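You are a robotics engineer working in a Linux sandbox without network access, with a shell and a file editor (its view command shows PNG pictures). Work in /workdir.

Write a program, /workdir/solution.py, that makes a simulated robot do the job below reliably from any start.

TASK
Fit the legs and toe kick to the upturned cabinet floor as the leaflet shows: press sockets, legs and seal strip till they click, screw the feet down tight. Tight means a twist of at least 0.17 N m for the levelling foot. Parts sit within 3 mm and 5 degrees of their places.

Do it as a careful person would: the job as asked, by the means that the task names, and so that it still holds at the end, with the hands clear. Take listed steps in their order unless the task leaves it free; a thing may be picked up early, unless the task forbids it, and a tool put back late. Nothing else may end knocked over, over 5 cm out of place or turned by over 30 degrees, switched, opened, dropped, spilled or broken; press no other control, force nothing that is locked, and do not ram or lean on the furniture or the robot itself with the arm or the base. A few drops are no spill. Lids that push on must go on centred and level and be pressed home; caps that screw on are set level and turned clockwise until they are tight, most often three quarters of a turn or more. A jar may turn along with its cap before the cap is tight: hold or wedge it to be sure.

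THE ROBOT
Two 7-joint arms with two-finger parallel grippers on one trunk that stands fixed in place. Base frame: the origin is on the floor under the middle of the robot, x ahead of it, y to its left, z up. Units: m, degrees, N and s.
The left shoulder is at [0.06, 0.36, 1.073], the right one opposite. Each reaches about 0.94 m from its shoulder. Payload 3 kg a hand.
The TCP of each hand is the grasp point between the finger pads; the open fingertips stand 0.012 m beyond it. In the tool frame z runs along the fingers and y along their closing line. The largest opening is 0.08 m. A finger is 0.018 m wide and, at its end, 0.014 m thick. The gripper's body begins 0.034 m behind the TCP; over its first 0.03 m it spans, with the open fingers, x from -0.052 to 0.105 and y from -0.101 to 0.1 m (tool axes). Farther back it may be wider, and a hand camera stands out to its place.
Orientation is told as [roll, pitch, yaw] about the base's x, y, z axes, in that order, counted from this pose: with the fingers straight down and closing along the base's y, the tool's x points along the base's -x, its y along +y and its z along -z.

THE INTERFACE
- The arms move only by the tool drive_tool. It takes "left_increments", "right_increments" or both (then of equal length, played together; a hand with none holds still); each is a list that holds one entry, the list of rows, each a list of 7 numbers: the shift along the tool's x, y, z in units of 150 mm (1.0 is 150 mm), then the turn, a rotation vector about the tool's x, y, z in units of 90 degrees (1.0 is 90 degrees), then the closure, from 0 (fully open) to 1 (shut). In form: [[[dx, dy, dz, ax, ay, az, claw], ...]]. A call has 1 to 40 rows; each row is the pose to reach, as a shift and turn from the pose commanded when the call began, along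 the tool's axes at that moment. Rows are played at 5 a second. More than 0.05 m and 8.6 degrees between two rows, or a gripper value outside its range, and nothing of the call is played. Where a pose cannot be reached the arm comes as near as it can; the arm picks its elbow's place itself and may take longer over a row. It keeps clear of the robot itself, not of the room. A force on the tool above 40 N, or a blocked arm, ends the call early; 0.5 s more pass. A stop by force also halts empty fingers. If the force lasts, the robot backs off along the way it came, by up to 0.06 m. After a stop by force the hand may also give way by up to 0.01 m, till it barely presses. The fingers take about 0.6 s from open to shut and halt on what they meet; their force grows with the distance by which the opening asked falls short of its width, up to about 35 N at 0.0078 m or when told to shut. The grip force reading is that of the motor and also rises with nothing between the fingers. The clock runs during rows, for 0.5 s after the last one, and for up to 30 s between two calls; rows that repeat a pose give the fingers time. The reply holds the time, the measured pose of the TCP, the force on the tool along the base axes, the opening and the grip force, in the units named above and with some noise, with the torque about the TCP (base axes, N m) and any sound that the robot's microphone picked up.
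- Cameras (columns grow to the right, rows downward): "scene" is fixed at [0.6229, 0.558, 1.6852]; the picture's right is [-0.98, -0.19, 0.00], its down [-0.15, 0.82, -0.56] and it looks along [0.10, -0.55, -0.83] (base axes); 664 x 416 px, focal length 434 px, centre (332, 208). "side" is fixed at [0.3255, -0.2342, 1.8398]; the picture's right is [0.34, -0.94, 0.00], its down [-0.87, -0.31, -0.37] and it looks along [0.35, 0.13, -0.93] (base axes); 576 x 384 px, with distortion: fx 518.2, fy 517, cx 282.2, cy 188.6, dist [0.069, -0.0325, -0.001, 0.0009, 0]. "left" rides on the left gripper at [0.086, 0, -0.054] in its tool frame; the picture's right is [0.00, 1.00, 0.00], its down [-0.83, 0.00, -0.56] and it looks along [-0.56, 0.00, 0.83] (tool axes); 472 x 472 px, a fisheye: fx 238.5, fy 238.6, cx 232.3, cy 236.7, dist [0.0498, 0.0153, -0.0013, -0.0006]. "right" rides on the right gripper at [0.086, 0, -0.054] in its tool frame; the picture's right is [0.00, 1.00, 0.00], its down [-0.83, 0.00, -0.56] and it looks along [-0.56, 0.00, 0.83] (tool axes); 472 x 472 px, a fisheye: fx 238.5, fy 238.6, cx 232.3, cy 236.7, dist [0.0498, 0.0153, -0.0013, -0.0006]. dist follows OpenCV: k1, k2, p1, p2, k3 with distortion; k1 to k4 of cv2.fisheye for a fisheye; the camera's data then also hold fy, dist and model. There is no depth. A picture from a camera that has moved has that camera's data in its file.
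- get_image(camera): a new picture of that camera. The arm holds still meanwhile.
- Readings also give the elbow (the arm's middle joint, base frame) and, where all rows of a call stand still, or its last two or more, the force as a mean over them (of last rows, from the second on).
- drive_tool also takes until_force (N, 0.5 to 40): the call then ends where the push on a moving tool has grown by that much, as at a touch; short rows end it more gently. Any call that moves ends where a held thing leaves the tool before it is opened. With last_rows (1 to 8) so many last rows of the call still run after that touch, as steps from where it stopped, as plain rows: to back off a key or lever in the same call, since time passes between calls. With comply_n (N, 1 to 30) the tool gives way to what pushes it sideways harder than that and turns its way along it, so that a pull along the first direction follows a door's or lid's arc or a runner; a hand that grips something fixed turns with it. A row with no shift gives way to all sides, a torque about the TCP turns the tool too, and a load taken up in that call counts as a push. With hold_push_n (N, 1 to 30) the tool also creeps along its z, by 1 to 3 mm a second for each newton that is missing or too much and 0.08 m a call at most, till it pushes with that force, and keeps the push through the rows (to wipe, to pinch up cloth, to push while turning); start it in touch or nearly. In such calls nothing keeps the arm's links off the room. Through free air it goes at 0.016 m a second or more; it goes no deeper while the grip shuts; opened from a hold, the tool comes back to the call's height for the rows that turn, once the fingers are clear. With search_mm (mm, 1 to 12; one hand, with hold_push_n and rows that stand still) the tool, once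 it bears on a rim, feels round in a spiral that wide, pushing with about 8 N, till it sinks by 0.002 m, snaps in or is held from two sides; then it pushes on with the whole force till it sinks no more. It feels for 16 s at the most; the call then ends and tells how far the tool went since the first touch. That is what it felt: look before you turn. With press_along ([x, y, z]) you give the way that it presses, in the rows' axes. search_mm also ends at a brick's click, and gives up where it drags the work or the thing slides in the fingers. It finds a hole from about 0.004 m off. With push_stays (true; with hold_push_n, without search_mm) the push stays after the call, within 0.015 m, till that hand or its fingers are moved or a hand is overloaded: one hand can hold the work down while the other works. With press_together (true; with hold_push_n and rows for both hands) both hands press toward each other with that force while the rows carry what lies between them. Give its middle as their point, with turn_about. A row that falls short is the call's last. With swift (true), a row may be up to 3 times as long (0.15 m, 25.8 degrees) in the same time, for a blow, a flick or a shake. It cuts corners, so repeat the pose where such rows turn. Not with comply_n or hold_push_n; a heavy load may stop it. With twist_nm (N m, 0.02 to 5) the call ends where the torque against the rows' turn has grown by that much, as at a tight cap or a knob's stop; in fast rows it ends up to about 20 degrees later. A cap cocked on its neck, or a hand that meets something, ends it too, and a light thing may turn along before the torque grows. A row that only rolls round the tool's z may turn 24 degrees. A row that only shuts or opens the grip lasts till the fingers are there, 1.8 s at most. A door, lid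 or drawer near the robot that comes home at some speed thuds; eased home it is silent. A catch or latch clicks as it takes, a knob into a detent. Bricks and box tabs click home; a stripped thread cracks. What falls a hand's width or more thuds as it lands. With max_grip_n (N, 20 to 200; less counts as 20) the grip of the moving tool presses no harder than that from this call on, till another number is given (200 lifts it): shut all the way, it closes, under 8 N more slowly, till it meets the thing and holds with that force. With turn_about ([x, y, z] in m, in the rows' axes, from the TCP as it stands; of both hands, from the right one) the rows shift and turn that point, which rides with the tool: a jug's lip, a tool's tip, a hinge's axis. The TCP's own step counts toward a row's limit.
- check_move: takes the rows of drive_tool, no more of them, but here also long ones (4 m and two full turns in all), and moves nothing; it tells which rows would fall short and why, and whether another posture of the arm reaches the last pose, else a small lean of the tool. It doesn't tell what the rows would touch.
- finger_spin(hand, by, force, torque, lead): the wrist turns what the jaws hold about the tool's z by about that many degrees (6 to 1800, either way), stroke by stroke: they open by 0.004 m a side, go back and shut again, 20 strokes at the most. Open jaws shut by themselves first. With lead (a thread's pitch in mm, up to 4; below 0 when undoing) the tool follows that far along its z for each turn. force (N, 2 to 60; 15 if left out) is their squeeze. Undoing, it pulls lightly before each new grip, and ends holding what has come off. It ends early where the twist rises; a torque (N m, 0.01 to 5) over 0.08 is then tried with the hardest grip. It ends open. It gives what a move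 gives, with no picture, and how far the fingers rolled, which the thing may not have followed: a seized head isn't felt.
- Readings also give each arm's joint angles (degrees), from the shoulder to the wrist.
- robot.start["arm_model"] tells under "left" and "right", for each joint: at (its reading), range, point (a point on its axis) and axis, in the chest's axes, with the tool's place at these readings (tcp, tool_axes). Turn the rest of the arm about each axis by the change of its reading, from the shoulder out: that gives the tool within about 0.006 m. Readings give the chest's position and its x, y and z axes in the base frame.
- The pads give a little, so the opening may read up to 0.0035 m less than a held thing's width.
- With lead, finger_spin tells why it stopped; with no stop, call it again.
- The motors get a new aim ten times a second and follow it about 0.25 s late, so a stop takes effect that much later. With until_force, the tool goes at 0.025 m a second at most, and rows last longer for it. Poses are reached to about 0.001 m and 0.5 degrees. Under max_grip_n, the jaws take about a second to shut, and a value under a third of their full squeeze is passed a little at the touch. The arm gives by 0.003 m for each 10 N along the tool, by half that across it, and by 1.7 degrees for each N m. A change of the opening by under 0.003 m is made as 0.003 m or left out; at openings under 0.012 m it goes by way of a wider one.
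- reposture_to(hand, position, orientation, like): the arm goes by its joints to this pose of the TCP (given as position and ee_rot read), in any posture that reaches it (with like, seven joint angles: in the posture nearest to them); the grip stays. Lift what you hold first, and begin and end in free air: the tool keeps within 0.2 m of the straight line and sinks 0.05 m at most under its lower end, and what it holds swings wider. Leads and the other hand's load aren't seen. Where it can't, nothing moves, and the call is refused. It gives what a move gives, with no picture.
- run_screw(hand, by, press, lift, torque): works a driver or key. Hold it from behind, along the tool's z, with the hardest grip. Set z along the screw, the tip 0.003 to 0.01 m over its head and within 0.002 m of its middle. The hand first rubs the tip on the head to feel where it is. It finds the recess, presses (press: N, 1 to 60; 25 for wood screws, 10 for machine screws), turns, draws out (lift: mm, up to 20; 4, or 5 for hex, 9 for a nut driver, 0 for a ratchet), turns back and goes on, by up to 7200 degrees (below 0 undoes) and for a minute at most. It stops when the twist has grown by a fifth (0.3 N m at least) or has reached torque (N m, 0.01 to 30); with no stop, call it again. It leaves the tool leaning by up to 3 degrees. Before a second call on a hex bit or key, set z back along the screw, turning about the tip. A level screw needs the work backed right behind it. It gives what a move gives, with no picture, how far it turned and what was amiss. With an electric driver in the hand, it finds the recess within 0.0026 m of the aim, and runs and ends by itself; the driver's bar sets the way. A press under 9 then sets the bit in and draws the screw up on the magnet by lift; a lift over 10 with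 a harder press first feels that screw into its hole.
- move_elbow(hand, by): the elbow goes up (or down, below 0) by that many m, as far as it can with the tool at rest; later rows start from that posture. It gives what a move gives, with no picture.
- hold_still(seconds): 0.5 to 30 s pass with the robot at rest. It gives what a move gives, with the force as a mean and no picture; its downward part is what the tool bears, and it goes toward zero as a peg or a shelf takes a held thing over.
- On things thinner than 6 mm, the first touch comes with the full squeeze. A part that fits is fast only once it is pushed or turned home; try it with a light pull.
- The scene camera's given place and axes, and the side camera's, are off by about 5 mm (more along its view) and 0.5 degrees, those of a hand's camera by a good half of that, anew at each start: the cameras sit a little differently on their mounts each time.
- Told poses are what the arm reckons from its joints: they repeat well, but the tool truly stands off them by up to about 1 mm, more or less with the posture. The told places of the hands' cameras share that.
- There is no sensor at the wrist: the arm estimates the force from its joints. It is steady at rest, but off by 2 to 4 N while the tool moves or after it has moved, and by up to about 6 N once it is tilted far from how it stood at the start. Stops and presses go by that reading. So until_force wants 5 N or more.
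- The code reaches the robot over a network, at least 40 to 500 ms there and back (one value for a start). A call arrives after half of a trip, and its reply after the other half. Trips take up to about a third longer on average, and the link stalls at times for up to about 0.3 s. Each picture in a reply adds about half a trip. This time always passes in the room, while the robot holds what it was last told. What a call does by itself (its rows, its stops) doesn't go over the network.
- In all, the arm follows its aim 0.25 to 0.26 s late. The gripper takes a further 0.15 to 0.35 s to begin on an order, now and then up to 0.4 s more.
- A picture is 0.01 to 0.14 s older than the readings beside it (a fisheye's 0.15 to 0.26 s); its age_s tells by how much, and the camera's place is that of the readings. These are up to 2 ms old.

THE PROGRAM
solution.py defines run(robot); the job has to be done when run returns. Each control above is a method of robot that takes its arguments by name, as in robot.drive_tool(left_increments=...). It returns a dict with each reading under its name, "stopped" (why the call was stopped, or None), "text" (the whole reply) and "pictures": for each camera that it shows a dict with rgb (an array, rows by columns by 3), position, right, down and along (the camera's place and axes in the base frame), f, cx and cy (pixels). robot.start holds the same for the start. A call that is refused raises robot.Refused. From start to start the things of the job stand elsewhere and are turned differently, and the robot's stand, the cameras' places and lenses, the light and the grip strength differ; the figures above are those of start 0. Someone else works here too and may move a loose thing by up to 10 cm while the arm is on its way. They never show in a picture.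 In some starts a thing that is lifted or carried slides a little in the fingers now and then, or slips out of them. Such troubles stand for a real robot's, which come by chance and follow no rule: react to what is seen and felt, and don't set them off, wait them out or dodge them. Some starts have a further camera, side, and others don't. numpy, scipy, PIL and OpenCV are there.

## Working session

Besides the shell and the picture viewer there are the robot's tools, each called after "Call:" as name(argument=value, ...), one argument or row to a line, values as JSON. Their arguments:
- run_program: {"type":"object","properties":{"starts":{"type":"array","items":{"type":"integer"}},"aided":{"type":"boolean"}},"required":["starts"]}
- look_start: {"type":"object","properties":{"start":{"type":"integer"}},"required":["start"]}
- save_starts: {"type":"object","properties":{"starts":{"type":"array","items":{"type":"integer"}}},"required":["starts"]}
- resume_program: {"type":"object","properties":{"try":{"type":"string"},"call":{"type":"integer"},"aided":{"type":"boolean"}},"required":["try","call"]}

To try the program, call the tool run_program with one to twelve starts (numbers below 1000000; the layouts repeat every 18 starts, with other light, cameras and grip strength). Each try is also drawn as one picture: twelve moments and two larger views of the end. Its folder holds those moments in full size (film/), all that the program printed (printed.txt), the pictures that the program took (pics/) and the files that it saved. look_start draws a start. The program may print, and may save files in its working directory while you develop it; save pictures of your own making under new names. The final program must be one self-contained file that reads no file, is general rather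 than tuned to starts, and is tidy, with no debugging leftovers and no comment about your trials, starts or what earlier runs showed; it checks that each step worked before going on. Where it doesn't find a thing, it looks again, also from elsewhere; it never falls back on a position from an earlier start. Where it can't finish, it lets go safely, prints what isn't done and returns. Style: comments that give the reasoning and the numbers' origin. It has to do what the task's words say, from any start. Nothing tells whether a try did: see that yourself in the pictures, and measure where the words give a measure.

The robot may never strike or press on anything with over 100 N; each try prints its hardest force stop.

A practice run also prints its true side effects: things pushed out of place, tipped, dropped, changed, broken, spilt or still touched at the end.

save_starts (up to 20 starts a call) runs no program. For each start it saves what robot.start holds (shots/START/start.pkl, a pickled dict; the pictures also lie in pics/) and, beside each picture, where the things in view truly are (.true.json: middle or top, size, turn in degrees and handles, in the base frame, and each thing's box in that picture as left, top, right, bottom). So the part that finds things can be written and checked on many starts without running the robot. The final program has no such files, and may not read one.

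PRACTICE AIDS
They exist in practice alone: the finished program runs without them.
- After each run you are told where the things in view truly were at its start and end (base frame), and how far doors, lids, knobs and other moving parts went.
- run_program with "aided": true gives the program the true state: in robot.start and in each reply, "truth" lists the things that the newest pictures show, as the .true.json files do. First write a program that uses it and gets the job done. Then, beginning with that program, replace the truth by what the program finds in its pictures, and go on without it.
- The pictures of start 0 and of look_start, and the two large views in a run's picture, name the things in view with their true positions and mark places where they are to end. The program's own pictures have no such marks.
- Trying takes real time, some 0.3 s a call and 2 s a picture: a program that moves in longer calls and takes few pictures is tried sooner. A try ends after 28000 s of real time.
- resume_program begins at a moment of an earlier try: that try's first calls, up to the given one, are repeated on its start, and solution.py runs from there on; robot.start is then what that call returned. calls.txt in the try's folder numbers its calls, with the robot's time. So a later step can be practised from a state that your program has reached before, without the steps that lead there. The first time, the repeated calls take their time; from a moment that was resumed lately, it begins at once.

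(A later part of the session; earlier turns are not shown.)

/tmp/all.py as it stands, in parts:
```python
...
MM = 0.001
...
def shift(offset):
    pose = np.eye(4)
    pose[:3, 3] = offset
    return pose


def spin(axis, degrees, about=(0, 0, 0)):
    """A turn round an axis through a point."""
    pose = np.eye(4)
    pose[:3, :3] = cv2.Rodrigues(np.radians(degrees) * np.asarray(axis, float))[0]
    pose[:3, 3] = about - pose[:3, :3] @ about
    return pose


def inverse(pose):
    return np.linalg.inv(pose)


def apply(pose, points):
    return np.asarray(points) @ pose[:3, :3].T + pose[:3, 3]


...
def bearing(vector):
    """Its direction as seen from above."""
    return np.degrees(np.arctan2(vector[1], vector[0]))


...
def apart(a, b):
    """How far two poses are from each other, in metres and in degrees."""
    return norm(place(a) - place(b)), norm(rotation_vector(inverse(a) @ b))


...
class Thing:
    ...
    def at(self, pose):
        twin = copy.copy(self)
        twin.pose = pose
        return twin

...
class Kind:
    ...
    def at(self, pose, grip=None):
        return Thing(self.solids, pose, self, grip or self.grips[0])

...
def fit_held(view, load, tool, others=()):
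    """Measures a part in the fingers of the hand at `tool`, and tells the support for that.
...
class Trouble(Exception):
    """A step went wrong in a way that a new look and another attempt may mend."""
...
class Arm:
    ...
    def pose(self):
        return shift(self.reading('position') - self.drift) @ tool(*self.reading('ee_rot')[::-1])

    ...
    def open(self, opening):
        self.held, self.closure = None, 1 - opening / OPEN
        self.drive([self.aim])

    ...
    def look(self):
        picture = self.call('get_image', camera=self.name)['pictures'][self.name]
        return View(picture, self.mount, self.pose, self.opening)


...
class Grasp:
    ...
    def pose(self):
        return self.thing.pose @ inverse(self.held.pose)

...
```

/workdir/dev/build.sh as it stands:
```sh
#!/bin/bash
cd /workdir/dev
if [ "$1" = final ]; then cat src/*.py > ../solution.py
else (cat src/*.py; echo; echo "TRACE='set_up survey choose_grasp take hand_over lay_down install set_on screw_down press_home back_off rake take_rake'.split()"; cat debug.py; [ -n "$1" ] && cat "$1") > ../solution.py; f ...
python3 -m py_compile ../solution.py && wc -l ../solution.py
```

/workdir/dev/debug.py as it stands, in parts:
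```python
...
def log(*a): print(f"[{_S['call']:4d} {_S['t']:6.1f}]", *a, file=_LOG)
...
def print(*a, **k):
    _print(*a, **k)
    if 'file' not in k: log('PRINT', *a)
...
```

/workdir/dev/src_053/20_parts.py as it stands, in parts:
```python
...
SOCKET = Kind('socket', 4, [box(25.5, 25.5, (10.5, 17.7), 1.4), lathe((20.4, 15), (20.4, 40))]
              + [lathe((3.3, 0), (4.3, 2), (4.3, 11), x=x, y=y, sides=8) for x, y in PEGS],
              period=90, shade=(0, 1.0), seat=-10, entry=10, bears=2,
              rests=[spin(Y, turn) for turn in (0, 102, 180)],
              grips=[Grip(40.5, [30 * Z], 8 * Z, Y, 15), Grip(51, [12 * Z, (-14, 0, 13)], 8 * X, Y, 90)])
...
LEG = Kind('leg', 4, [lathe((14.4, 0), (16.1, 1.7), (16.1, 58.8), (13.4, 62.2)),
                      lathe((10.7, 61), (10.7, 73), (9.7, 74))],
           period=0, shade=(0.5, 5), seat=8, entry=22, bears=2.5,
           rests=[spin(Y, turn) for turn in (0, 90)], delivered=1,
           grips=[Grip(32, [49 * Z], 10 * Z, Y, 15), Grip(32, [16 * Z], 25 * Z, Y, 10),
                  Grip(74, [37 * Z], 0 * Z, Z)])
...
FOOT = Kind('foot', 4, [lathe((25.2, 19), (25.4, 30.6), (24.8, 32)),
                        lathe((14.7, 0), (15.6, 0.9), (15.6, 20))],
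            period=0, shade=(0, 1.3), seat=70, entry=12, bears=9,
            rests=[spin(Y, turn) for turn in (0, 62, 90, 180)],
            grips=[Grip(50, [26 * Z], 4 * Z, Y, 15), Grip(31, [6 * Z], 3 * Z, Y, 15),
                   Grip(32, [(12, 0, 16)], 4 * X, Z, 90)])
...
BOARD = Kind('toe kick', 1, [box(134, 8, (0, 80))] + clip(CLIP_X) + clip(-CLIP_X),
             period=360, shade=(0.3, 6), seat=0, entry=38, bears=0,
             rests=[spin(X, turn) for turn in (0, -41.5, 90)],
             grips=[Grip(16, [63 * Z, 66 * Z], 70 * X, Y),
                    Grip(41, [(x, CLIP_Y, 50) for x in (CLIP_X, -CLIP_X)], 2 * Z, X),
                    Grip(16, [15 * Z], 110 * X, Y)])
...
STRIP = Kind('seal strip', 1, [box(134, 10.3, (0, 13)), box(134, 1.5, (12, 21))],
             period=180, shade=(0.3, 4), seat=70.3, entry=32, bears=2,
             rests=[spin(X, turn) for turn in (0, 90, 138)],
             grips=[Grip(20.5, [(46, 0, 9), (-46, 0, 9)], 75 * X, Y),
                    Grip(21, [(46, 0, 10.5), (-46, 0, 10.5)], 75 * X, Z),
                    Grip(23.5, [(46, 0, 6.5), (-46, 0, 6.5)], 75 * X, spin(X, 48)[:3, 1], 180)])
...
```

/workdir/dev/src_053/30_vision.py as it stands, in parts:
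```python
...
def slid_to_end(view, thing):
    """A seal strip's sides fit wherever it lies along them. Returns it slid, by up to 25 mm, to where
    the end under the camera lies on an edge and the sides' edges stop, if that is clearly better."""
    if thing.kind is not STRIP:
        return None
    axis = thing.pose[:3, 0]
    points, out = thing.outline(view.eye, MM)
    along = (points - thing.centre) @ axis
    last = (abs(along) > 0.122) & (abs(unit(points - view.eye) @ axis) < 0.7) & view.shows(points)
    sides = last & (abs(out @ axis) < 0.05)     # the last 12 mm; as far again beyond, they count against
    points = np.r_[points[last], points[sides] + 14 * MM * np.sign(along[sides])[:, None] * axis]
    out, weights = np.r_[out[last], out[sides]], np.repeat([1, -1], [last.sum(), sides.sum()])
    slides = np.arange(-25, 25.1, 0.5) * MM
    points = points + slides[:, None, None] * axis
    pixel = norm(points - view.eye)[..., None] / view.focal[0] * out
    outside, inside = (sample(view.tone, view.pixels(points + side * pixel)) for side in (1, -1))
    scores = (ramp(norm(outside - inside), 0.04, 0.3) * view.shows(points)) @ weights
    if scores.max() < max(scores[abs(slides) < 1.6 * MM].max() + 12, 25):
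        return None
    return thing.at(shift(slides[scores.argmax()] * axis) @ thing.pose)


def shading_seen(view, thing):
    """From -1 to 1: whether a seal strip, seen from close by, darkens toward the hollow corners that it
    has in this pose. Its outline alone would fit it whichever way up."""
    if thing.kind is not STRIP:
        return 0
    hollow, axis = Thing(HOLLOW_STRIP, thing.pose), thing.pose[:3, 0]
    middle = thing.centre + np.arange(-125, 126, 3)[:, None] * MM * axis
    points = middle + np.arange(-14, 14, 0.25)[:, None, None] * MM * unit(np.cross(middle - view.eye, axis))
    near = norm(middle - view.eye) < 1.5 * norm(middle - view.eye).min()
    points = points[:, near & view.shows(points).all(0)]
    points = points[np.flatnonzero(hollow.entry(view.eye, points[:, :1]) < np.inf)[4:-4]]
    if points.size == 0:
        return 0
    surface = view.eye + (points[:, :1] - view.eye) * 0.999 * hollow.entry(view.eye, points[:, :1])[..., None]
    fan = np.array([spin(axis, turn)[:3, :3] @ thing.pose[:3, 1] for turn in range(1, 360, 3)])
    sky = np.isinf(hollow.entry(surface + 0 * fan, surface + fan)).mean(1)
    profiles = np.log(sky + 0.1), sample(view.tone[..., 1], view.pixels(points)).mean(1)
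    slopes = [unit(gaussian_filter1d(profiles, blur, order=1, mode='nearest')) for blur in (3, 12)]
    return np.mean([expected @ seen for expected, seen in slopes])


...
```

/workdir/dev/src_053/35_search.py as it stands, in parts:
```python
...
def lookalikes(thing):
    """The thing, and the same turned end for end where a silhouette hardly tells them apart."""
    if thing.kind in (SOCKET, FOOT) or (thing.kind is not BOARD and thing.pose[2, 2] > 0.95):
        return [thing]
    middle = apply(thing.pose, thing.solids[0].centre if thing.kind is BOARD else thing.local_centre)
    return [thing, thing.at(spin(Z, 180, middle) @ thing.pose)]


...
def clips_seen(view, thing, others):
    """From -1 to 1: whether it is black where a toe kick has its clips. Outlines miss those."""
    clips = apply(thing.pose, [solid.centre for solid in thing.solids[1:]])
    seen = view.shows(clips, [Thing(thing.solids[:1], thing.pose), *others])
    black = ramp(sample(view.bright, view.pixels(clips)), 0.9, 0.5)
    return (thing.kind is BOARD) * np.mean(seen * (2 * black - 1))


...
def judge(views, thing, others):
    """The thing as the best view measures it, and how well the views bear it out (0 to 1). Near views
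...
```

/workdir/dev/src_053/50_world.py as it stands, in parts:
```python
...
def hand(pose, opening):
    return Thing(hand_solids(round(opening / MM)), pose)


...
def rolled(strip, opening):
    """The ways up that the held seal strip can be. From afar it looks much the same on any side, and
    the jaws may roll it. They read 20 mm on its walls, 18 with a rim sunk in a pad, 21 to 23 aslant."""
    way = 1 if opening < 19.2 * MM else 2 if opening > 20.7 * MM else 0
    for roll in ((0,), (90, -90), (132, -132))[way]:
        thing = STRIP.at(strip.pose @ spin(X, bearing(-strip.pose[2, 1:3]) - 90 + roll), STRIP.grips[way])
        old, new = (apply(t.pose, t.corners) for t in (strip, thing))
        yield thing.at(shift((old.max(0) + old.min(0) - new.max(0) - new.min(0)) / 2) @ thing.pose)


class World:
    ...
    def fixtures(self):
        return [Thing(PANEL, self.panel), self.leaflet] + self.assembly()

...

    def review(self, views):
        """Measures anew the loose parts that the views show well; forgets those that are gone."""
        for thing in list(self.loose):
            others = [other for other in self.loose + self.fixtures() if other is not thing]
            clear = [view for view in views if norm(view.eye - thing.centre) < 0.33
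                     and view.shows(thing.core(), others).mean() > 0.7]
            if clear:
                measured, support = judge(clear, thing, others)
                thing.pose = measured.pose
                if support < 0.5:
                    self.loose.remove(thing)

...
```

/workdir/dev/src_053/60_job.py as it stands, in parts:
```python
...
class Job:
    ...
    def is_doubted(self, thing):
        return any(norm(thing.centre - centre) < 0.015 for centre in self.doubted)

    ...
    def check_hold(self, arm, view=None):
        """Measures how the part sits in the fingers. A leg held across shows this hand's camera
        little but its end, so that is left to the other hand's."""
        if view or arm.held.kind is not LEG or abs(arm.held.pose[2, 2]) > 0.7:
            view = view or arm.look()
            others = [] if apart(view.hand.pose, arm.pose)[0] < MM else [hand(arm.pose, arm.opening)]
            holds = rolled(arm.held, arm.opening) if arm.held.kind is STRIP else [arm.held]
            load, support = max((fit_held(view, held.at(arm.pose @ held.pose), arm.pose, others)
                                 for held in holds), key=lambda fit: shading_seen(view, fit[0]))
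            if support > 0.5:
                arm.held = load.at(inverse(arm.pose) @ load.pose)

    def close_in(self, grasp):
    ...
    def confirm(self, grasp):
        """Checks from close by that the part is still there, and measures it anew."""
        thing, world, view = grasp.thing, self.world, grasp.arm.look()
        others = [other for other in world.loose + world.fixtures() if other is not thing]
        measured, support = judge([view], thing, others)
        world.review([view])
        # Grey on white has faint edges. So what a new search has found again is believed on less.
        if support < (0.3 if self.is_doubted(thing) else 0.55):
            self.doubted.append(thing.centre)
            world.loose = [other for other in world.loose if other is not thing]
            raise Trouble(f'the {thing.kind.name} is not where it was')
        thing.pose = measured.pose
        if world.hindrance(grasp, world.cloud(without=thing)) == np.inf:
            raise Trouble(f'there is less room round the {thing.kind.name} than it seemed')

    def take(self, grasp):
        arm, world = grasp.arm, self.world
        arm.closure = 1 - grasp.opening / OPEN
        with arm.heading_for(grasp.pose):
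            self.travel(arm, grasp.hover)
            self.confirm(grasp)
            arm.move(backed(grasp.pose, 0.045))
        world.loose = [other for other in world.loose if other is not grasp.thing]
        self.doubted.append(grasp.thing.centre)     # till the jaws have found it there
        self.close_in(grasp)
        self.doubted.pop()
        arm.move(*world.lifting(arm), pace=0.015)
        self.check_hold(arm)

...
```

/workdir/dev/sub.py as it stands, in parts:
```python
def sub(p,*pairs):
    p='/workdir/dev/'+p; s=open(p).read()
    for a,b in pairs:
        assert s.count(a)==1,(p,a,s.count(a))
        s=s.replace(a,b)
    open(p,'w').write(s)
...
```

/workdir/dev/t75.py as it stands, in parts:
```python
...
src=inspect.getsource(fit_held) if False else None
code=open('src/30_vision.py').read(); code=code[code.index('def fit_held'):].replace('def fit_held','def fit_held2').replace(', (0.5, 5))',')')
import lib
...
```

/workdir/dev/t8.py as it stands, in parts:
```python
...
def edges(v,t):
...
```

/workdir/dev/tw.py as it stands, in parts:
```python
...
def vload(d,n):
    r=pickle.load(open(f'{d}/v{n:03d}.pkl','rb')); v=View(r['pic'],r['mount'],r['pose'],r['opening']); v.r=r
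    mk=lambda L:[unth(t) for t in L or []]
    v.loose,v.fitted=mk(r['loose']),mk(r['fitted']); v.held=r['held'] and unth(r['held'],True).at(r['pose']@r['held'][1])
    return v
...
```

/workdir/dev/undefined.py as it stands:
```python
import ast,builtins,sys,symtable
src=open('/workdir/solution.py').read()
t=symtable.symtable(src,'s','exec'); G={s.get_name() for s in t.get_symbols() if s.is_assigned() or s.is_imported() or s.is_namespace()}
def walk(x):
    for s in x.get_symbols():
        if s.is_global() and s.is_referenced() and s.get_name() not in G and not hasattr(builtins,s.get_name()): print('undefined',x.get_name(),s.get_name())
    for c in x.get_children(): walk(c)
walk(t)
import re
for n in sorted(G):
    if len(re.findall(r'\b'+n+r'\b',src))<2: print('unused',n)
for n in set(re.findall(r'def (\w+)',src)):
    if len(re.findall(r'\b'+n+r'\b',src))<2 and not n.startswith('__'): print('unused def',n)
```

```bash
cd /workdir/dev; cat > t79.py <<'E'
# held views of legs: support of the belief and of the leg end for end
from tw import *
import re,glob,time
rows=[];T0=time.time()
for d in (['../runs/057_start95']+sorted(glob.glob('../runs/05[37]*')))[int(sys.argv[1])::2]:
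    for m in list(re.finditer(r'look (\d+) (\w+)\s+HELD (\w) leg .*tilt (\d+) vs (\d+)',open(d+'/log.txt').read()))[:9]:
        if m[2][0]!=m[3] or time.time()-T0>520: continue
        v=vload(d,int(m[1])); T=v.r['pose']
        if abs(v.r['held'][1][2,2])<0.7: continue
        a,sa=fit_held(v,v.held,T); b,sb=fit_held(v,a.at(a.pose@spin(X,180,a.solids[0].centre)),T)
        rows.append((sa-sb,d[8:],m[1],m[4],m[5],round(sa,2),round(sb,2)))
rows.sort(key=lambda r:r[0]); print(len(rows),np.median([r[0] for r in rows]),time.time()-T0)
for r in rows[:14]: print('  ',f'{r[0]:.2f}',*r[1:])
E
(timeout 570 python3 t79.py 0 > /tmp/a0 &  timeout 570 python3 t79.py 1 > /tmp/a1; wait); cat /tmp/a0 /tmp/a1
```

```text
82 0.18808231 26.922932624816895
   -0.24 057_start95 35 142 37 0.63 0.87
   -0.24 057_start95 35 142 37 0.63 0.87
   -0.15 057_start95 37 180 0 0.75 0.9
   -0.15 057_start95 37 180 0 0.75 0.9
   -0.09 057_start95 36 178 0 0.78 0.87
   -0.09 057_start95 36 178 0 0.78 0.87
   0.01 053_start82 37 65 65 0.69 0.68
   0.04 057_start101 48 2 0 0.73 0.69
   0.05 057_start95 60 178 0 0.45 0.39
   0.05 057_start95 60 178 0 0.45 0.39
   0.08 053_start82 38 1 0 0.85 0.77
   0.08 057_start95 63 180 0 0.49 0.41
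   0.08 057_start95 63 180 0 0.49 0.41
   0.10 053_start88 40 1 0 0.84 0.74
71 0.188882 16.876816749572754
   0.07 053_start87 37 40 42 0.86 0.79
   0.10 057_start92 51 40 41 0.87 0.77
   0.11 053_start81 51 46 46 0.88 0.77
   0.11 057_start100 44 67 67 0.71 0.61
   0.11 057_start94 38 45 46 0.85 0.74
   0.12 057_start100 45 0 0 0.92 0.8
   0.12 057_start96 48 40 42 0.82 0.7
   0.13 057_start102 36 1 0 0.92 0.78
   0.14 053_start79 33 40 41 0.84 0.69
   0.15 057_start98 41 65 65 0.79 0.65
   0.15 057_start98 37 45 46 0.82 0.67
   0.16 053_start79 41 45 46 0.99 0.83
   0.16 053_start89 38 50 51 0.93 0.77
   0.16 057_start98 42 1 0 0.94 0.78
```

```bash
cd /workdir/dev; python3 - <<'E'
from sub import sub
sub('src/35_search.py',
('''    """The thing, and the same turned end for end where a silhouette hardly tells them apart."""
    if thing.kind in (SOCKET, FOOT) or (thing.kind is not BOARD and thing.pose[2, 2] > 0.95):
        return [thing]
    middle = apply(thing.pose, thing.solids[0].centre if thing.kind is BOARD else thing.local_centre)
    return [thing, thing.at(spin(Z, 180, middle) @ thing.pose)]
''','''    """The thing, and the same turned end for end where a silhouette hardly tells them apart: with
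    its main solid in the same place, or its whole length."""
    if thing.kind in (SOCKET, FOOT) or (thing.kind is not BOARD and abs(thing.pose[2, 2]) > 0.95):
        return [thing]
    middles = [thing.solids[0].centre] + [thing.local_centre] * (thing.kind is not BOARD)
    return [thing] + [thing.at(spin(Z, 180, middle) @ thing.pose) for middle in apply(thing.pose, middles)]
'''))
sub('src/20_parts.py',("rests=[spin(Y, turn) for turn in (0, 90)], delivered=1","rests=[spin(Y, turn) for turn in (0, 90, 180)], delivered=1"))
sub('src/60_job.py',
('''        """Measures how the part sits in the fingers. A leg held across shows this hand's camera
        little but its end, so that is left to the other hand's."""
        if view or arm.held.kind is not LEG or abs(arm.held.pose[2, 2]) > 0.7:
            view = view or arm.look()
            others = [] if apart(view.hand.pose, arm.pose)[0] < MM else [hand(arm.pose, arm.opening)]
            holds = rolled(arm.held, arm.opening) if arm.held.kind is STRIP else [arm.held]
            load, support = max((fit_held(view, held.at(arm.pose @ held.pose), arm.pose, others)
                                 for held in holds), key=lambda fit: shading_seen(view, fit[0]))
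            if support > 0.5:
                arm.held = load.at(inverse(arm.pose) @ load.pose)
''','''        """Measures how the part sits in the fingers, and which way up. A leg held across shows this
        hand's camera little but its end, so that is left to the other hand's."""
        held, kind = arm.held, arm.held.kind
        if not view and kind is LEG and abs(held.pose[2, 2]) < 0.7:
            return
        view = view or arm.look()
        others = [] if apart(view.hand.pose, arm.pose)[0] < MM else [hand(arm.pose, arm.opening)]
        holds = rolled(held, arm.opening) if kind is STRIP else [held]
        if kind is LEG and not others:
            holds.append(held.at(held.pose @ spin(X, 180, held.solids[0].centre)))
        fits = [fit_held(view, hold.at(arm.pose @ hold.pose), arm.pose, others) for hold in holds]
        # A leg's thread makes a tenth of its outline or more; half of that is asked for to upend it.
        load, support = fits[np.argmax([shading_seen(view, load) if kind is STRIP else support - 0.05 * rank
                                        for rank, (load, support) in enumerate(fits)])]
        if support > 0.5:
            arm.held = load.at(inverse(arm.pose) @ load.pose)
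'''),
('''        """Checks from close by that the part is still there, and measures it anew."""
        thing, world, view = grasp.thing, self.world, grasp.arm.look()
        others = [other for other in world.loose + world.fixtures() if other is not thing]
        measured, support = judge([view], thing, others)
        world.review([view])
        # Grey on white has faint edges. So what a new search has found again is believed on less.
        if support < (0.3 if self.is_doubted(thing) else 0.55):
            self.doubted.append(thing.centre)
            world.loose = [other for other in world.loose if other is not thing]
            raise Trouble(f'the {thing.kind.name} is not where it was')
        thing.pose = measured.pose
''','''        """Checks from close by that the part is there and lies that way round, and measures it anew."""
        thing, world, view = grasp.thing, self.world, grasp.arm.look()
        others = [other for other in world.loose + world.fixtures() if other is not thing]
        fits = [judge([view], twin, others) for twin in lookalikes(thing)]
        best = np.argmax([support + 0.2 * clips_seen(view, twin, others) - 0.03 * (rank > 0)
                          for rank, (twin, support) in enumerate(fits)])
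        measured, support = fits[best]
        world.review([view], thing)
        # Grey on white has faint edges. So what a new search has found again is believed on less.
        if support < (0.3 if self.is_doubted(thing) else 0.55):
            self.doubted.append(thing.centre)
            world.loose.remove(thing)
            raise Trouble(f'the {thing.kind.name} is not where it was')
        thing.pose = measured.pose
        if best > 0:
            raise Trouble(f'the {thing.kind.name} lies the other way round')
'''),
("""        world.loose = [other for other in world.loose if other is not grasp.thing]
""","""        world.loose.remove(grasp.thing)
"""))
sub('src/50_world.py',
('''    def review(self, views):
        """Measures anew the loose parts that the views show well; forgets those that are gone."""
        for thing in list(self.loose):
''','''    def review(self, views, without=None):
        """Measures anew the loose parts that the views show well; forgets those that are gone."""
        for thing in [thing for thing in self.loose if thing is not without]:
'''),
('''    for roll in ((0,), (90, -90), (132, -132))[way]:
        thing = STRIP.at(strip.pose @ spin(X, bearing(-strip.pose[2, 1:3]) - 90 + roll), STRIP.grips[way])
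        old, new = (apply(t.pose, t.corners) for t in (strip, thing))
        yield thing.at(shift((old.max(0) + old.min(0) - new.max(0) - new.min(0)) / 2) @ thing.pose)
''','''    upright = strip.pose @ spin(X, bearing(-strip.pose[2, 1:3]) - 90)
    things = [STRIP.at(upright @ spin(X, roll), STRIP.grips[way])
              for roll in ((0,), (90, -90), (132, -132))[way]]

    def middle(thing):
        corners = apply(thing.pose, thing.corners)
        return (corners.max(0) + corners.min(0)) / 2

    return [thing.at(shift(middle(strip) - middle(thing)) @ thing.pose) for thing in things]
'''))
sub('src/30_vision.py',('''    if thing.kind is not STRIP:
        return 0
    hollow, axis''','''    hollow, axis'''))
E
grep -n "self.take(\|world.review(" src/*; awk 'length>110{print FILENAME": "FNR}' src/*; ./resume.sh 057_start95 217; python3 undefined.py
```

```text
src/60_job.py:176:            world.review(views)
src/60_job.py:276:        world.review([view], thing)
src/60_job.py:341:                return self.take(grasp)
src/60_job.py:345:                self.take(grasp)
src/60_job.py:528:                return self.take(grasp)
2390 ../solution.py
unused os
```

Call:
resume_program(
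  try="057_start95",
  call=217,
  aided=true,
)

```text
start 95: the program ran to its end; ended at 1703 s after 649 calls; force stops 0; side effects: none; picture: runs/058_start95/film.png
truly, at the start (base frame, m): toe kick board middle [0.79, -0.483, 0.76], turned 180.0 degrees; leg socket middle [0.741, 0.101, 0.74], turned 60.0 degrees; leg socket middle [0.674, 0.197, 0.74], turned -105.0 degrees; leg socket middle [0.688, 0.299, 0.74], turned -173.0 degrees; leg socket middle [0.91, 0.328, 0.74], turned 113.0 degrees; cabinet leg middle [0.616, 0.061, 0.736], turned -171.0 degrees; cabinet leg middle [0.58, 0.202, 0.736], turned -133.0 degrees; cabinet leg middle [0.773, 0.207, 0.736], turned 171.0 degrees; cabinet leg middle [0.837, 0.082, 0.736], turned 97.0 degrees; levelling foot middle [0.721, -0.399, 0.736], turned -67.0 degrees; levelling foot middle [0.735, -0.323, 0.736], turned -87.0 degrees; levelling foot middle [0.803, -0.37, 0.736], turned -2.0 degrees; levelling foot middle [0.902, -0.366, 0.736], turned -21.0 degrees; floor seal strip middle [0.747, -0.547, 0.73], turned -1.0 degrees; cabinet floor panel middle [0.738, -0.135, 0.729], turned -90.0 degrees
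truly, at the end (base frame, m): toe kick board middle [0.679, -0.135, 0.778], turned -90.0 degrees; leg socket middle [0.823, -0.041, 0.748], turned 0.0 degrees; leg socket middle [0.823, -0.231, 0.748], turned -90.0 degrees; leg socket middle [0.693, -0.041, 0.748], turned -180.0 degrees; leg socket middle [0.693, -0.231, 0.748], turned 0.0 degrees; cabinet leg middle [0.693, -0.041, 0.783], turned 74.0 degrees; cabinet leg middle [0.823, -0.041, 0.783], turned -15.0 degrees; cabinet leg middle [0.823, -0.231, 0.783], turned 60.0 degrees; cabinet leg middle [0.693, -0.231, 0.783], turned 77.0 degrees; levelling foot middle [0.823, -0.041, 0.824], turned -52.0 degrees; levelling foot middle [0.693, -0.041, 0.824], turned 3.0 degrees; levelling foot middle [0.823, -0.231, 0.824], turned 148.0 degrees; levelling foot middle [0.693, -0.231, 0.824], turned 113.0 degrees; floor seal strip middle [0.654, -0.135, 0.819], turned 90.0 degrees; door plank middle [0.705, 0.528, 0.732], turned 0.0 degrees; door plank middle [0.705, 0.453, 0.732], turned 0.0 degrees
Trouble: the leg has slid in the right hand.
Trouble: the seal strip is not where it was.
All parts are fitted.
```

```bash
cd /workdir/dev; W=200 ./B 058 | grep -v "found $" | head -12;  W=200 ./B 058 | grep -v "found $" | grep "leg180\|leg17\|strip\|hand_over" | cut -c1-200 | head -30
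```

```text
[ 221 396.6] look 36 right HELD r leg err(tool) [ 5.7 -2.4 12. ] tilt 178 vs 0 yaw -0
[ 221 396.6] hold 36 leg moved [ 0. 0.1 -0.1] 0.1 sup 0.71
[ 221 396.6] hold 36 leg moved [ 0.4 0. -0.8] 0.2 sup 0.88
[ 221 396.6] PRINT Trouble: the leg has slid in the right hand.
[ 223 399.5] > hand_over right [ 735.86 -220.16 871.08] lean [71.91 -0. ] yaw -90.3 Grasp(left leg92@[ 736.2 -192.9 868.6] g0 [ 736.14 -177.31 869.36] lean [-71.91 0. ] yaw -89.7 cost 0)
[ 236 420.6] look 37 left HELD r leg err(tool) [ 0.3 -0.2 -0.6] tilt 94 vs 92 yaw 3
[ 236 420.6] hold 37 leg moved [1.4 0.2 0.7] 2.5 sup 0.93
[ 246 435.8] look 38 left HELD l leg err(tool) [ 0. -0.5 2. ] tilt 94 vs 95 yaw -1
[ 246 435.8] hold 38 leg moved [-0.1 -0.1 0.4] 0.7 sup 0.95
[ 246 435.8] hold 38 leg moved [-1.2 -0.2 2.2] 0.7 sup 0.79
[ 252 444.6] look 39 left HELD l leg err(tool) [0.1 0.3 0.8] tilt 1 vs 0 yaw -0
[ 252 444.6] hold 39 leg moved [-0.7 0.1 0.7] 0.7 sup 0.92
[ 223 399.5] > hand_over right [ 735.86 -220.16 871.08] lean [71.91 -0. ] yaw -90.3 Grasp(left leg92@[ 736.2 -192.9 868.6] g0 [ 736.14 -177.31 869.36] lean [-71.91 0. ] yaw -89.7 cost 0)
[ 264 472.3] > hand_over left [736.86 -57.31 856.4 ] lean [-45. 0.] yaw -90.0 Grasp(right leg45@[736.9 -74.8 868.6] g0 [736.86 -85.95 879.74] lean [45. -0.] yaw 90.0 cost 0)
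[ 305 545.1] > hand_over left [737.28 -56.39 855.88] lean [-42.5 0. ] yaw -90.0 Grasp(right leg43@[737.3 -73.1 868.6] g0 [737.28 -83.75 880.21] lean [42.5 -0. ] yaw 90.0 cost 0)
[ 362 650.8] > hand_over left [736.89 -55.99 856.4 ] lean [-45. 0.] yaw -90.0 Grasp(right leg45@[736.9 -73.5 868.6] g0 [736.89 -84.63 879.74] lean [45. -0.] yaw 90.0 cost 0)
[ 763 1399.7] < choose_grasp Grasp(right seal strip@[ 750.6 -550. 731.1] g0 [ 704.6 -549.41 734.6 ] lean [0. 0.] yaw -0.8 cost 12) 0.3s 
[ 768 1408.3] PRINT Trouble: the seal strip is not where it was.
[ 838 1632.6] found seal strip@[ 747.4 -545.4 731.1] 0.95 | seal strip@[ 747.6 -546. 731.1] 0.99
[ 838 1632.6] < choose_grasp Grasp(right seal strip@[ 747.6 -546. 731.1] g0 [ 701.58 -545.37 734.6 ] lean [0. 0.] yaw -0.8 cost 30) 0.1s 
[ 851 1674.9] look 93 right HELD r seal strip err(tool) [ 0.3 -0.9 0.9] tilt 0 vs 0 yaw -0
[ 851 1674.9] hold 93 seal strip moved [-0.6 0.4 -0.6] 0.0 sup 0.93
[ 856 1682.0] look 94 right HELD r seal strip err(tool) [ 1.5 -0.8 1.1] tilt 0 vs 0 yaw -0
[ 856 1682.0] hold 94 seal strip moved [ 1.7 0. -0.2] 0.2 sup 0.91
```

```bash
cd /workdir/dev && ./build.sh && python3 undefined.py | head; wc -l ../solution.py; tail -5 ../solution.py; ls /workdir | head -30
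```

```text
2388 ../solution.py
unused _restore
unused os
unused def _restore
2388 ../solution.py
_back = Job.back_off
def _newback(self):
    if not isinstance(sys.exc_info()[1], Trouble): log('BUG', traceback.format_exc()); _print('BUG', traceback.format_exc()[-400:])
    _back(self)
Job.back_off = _newback
__pycache__
dev
pics
runs
shots
solution.py
start0
summ.py
v
```

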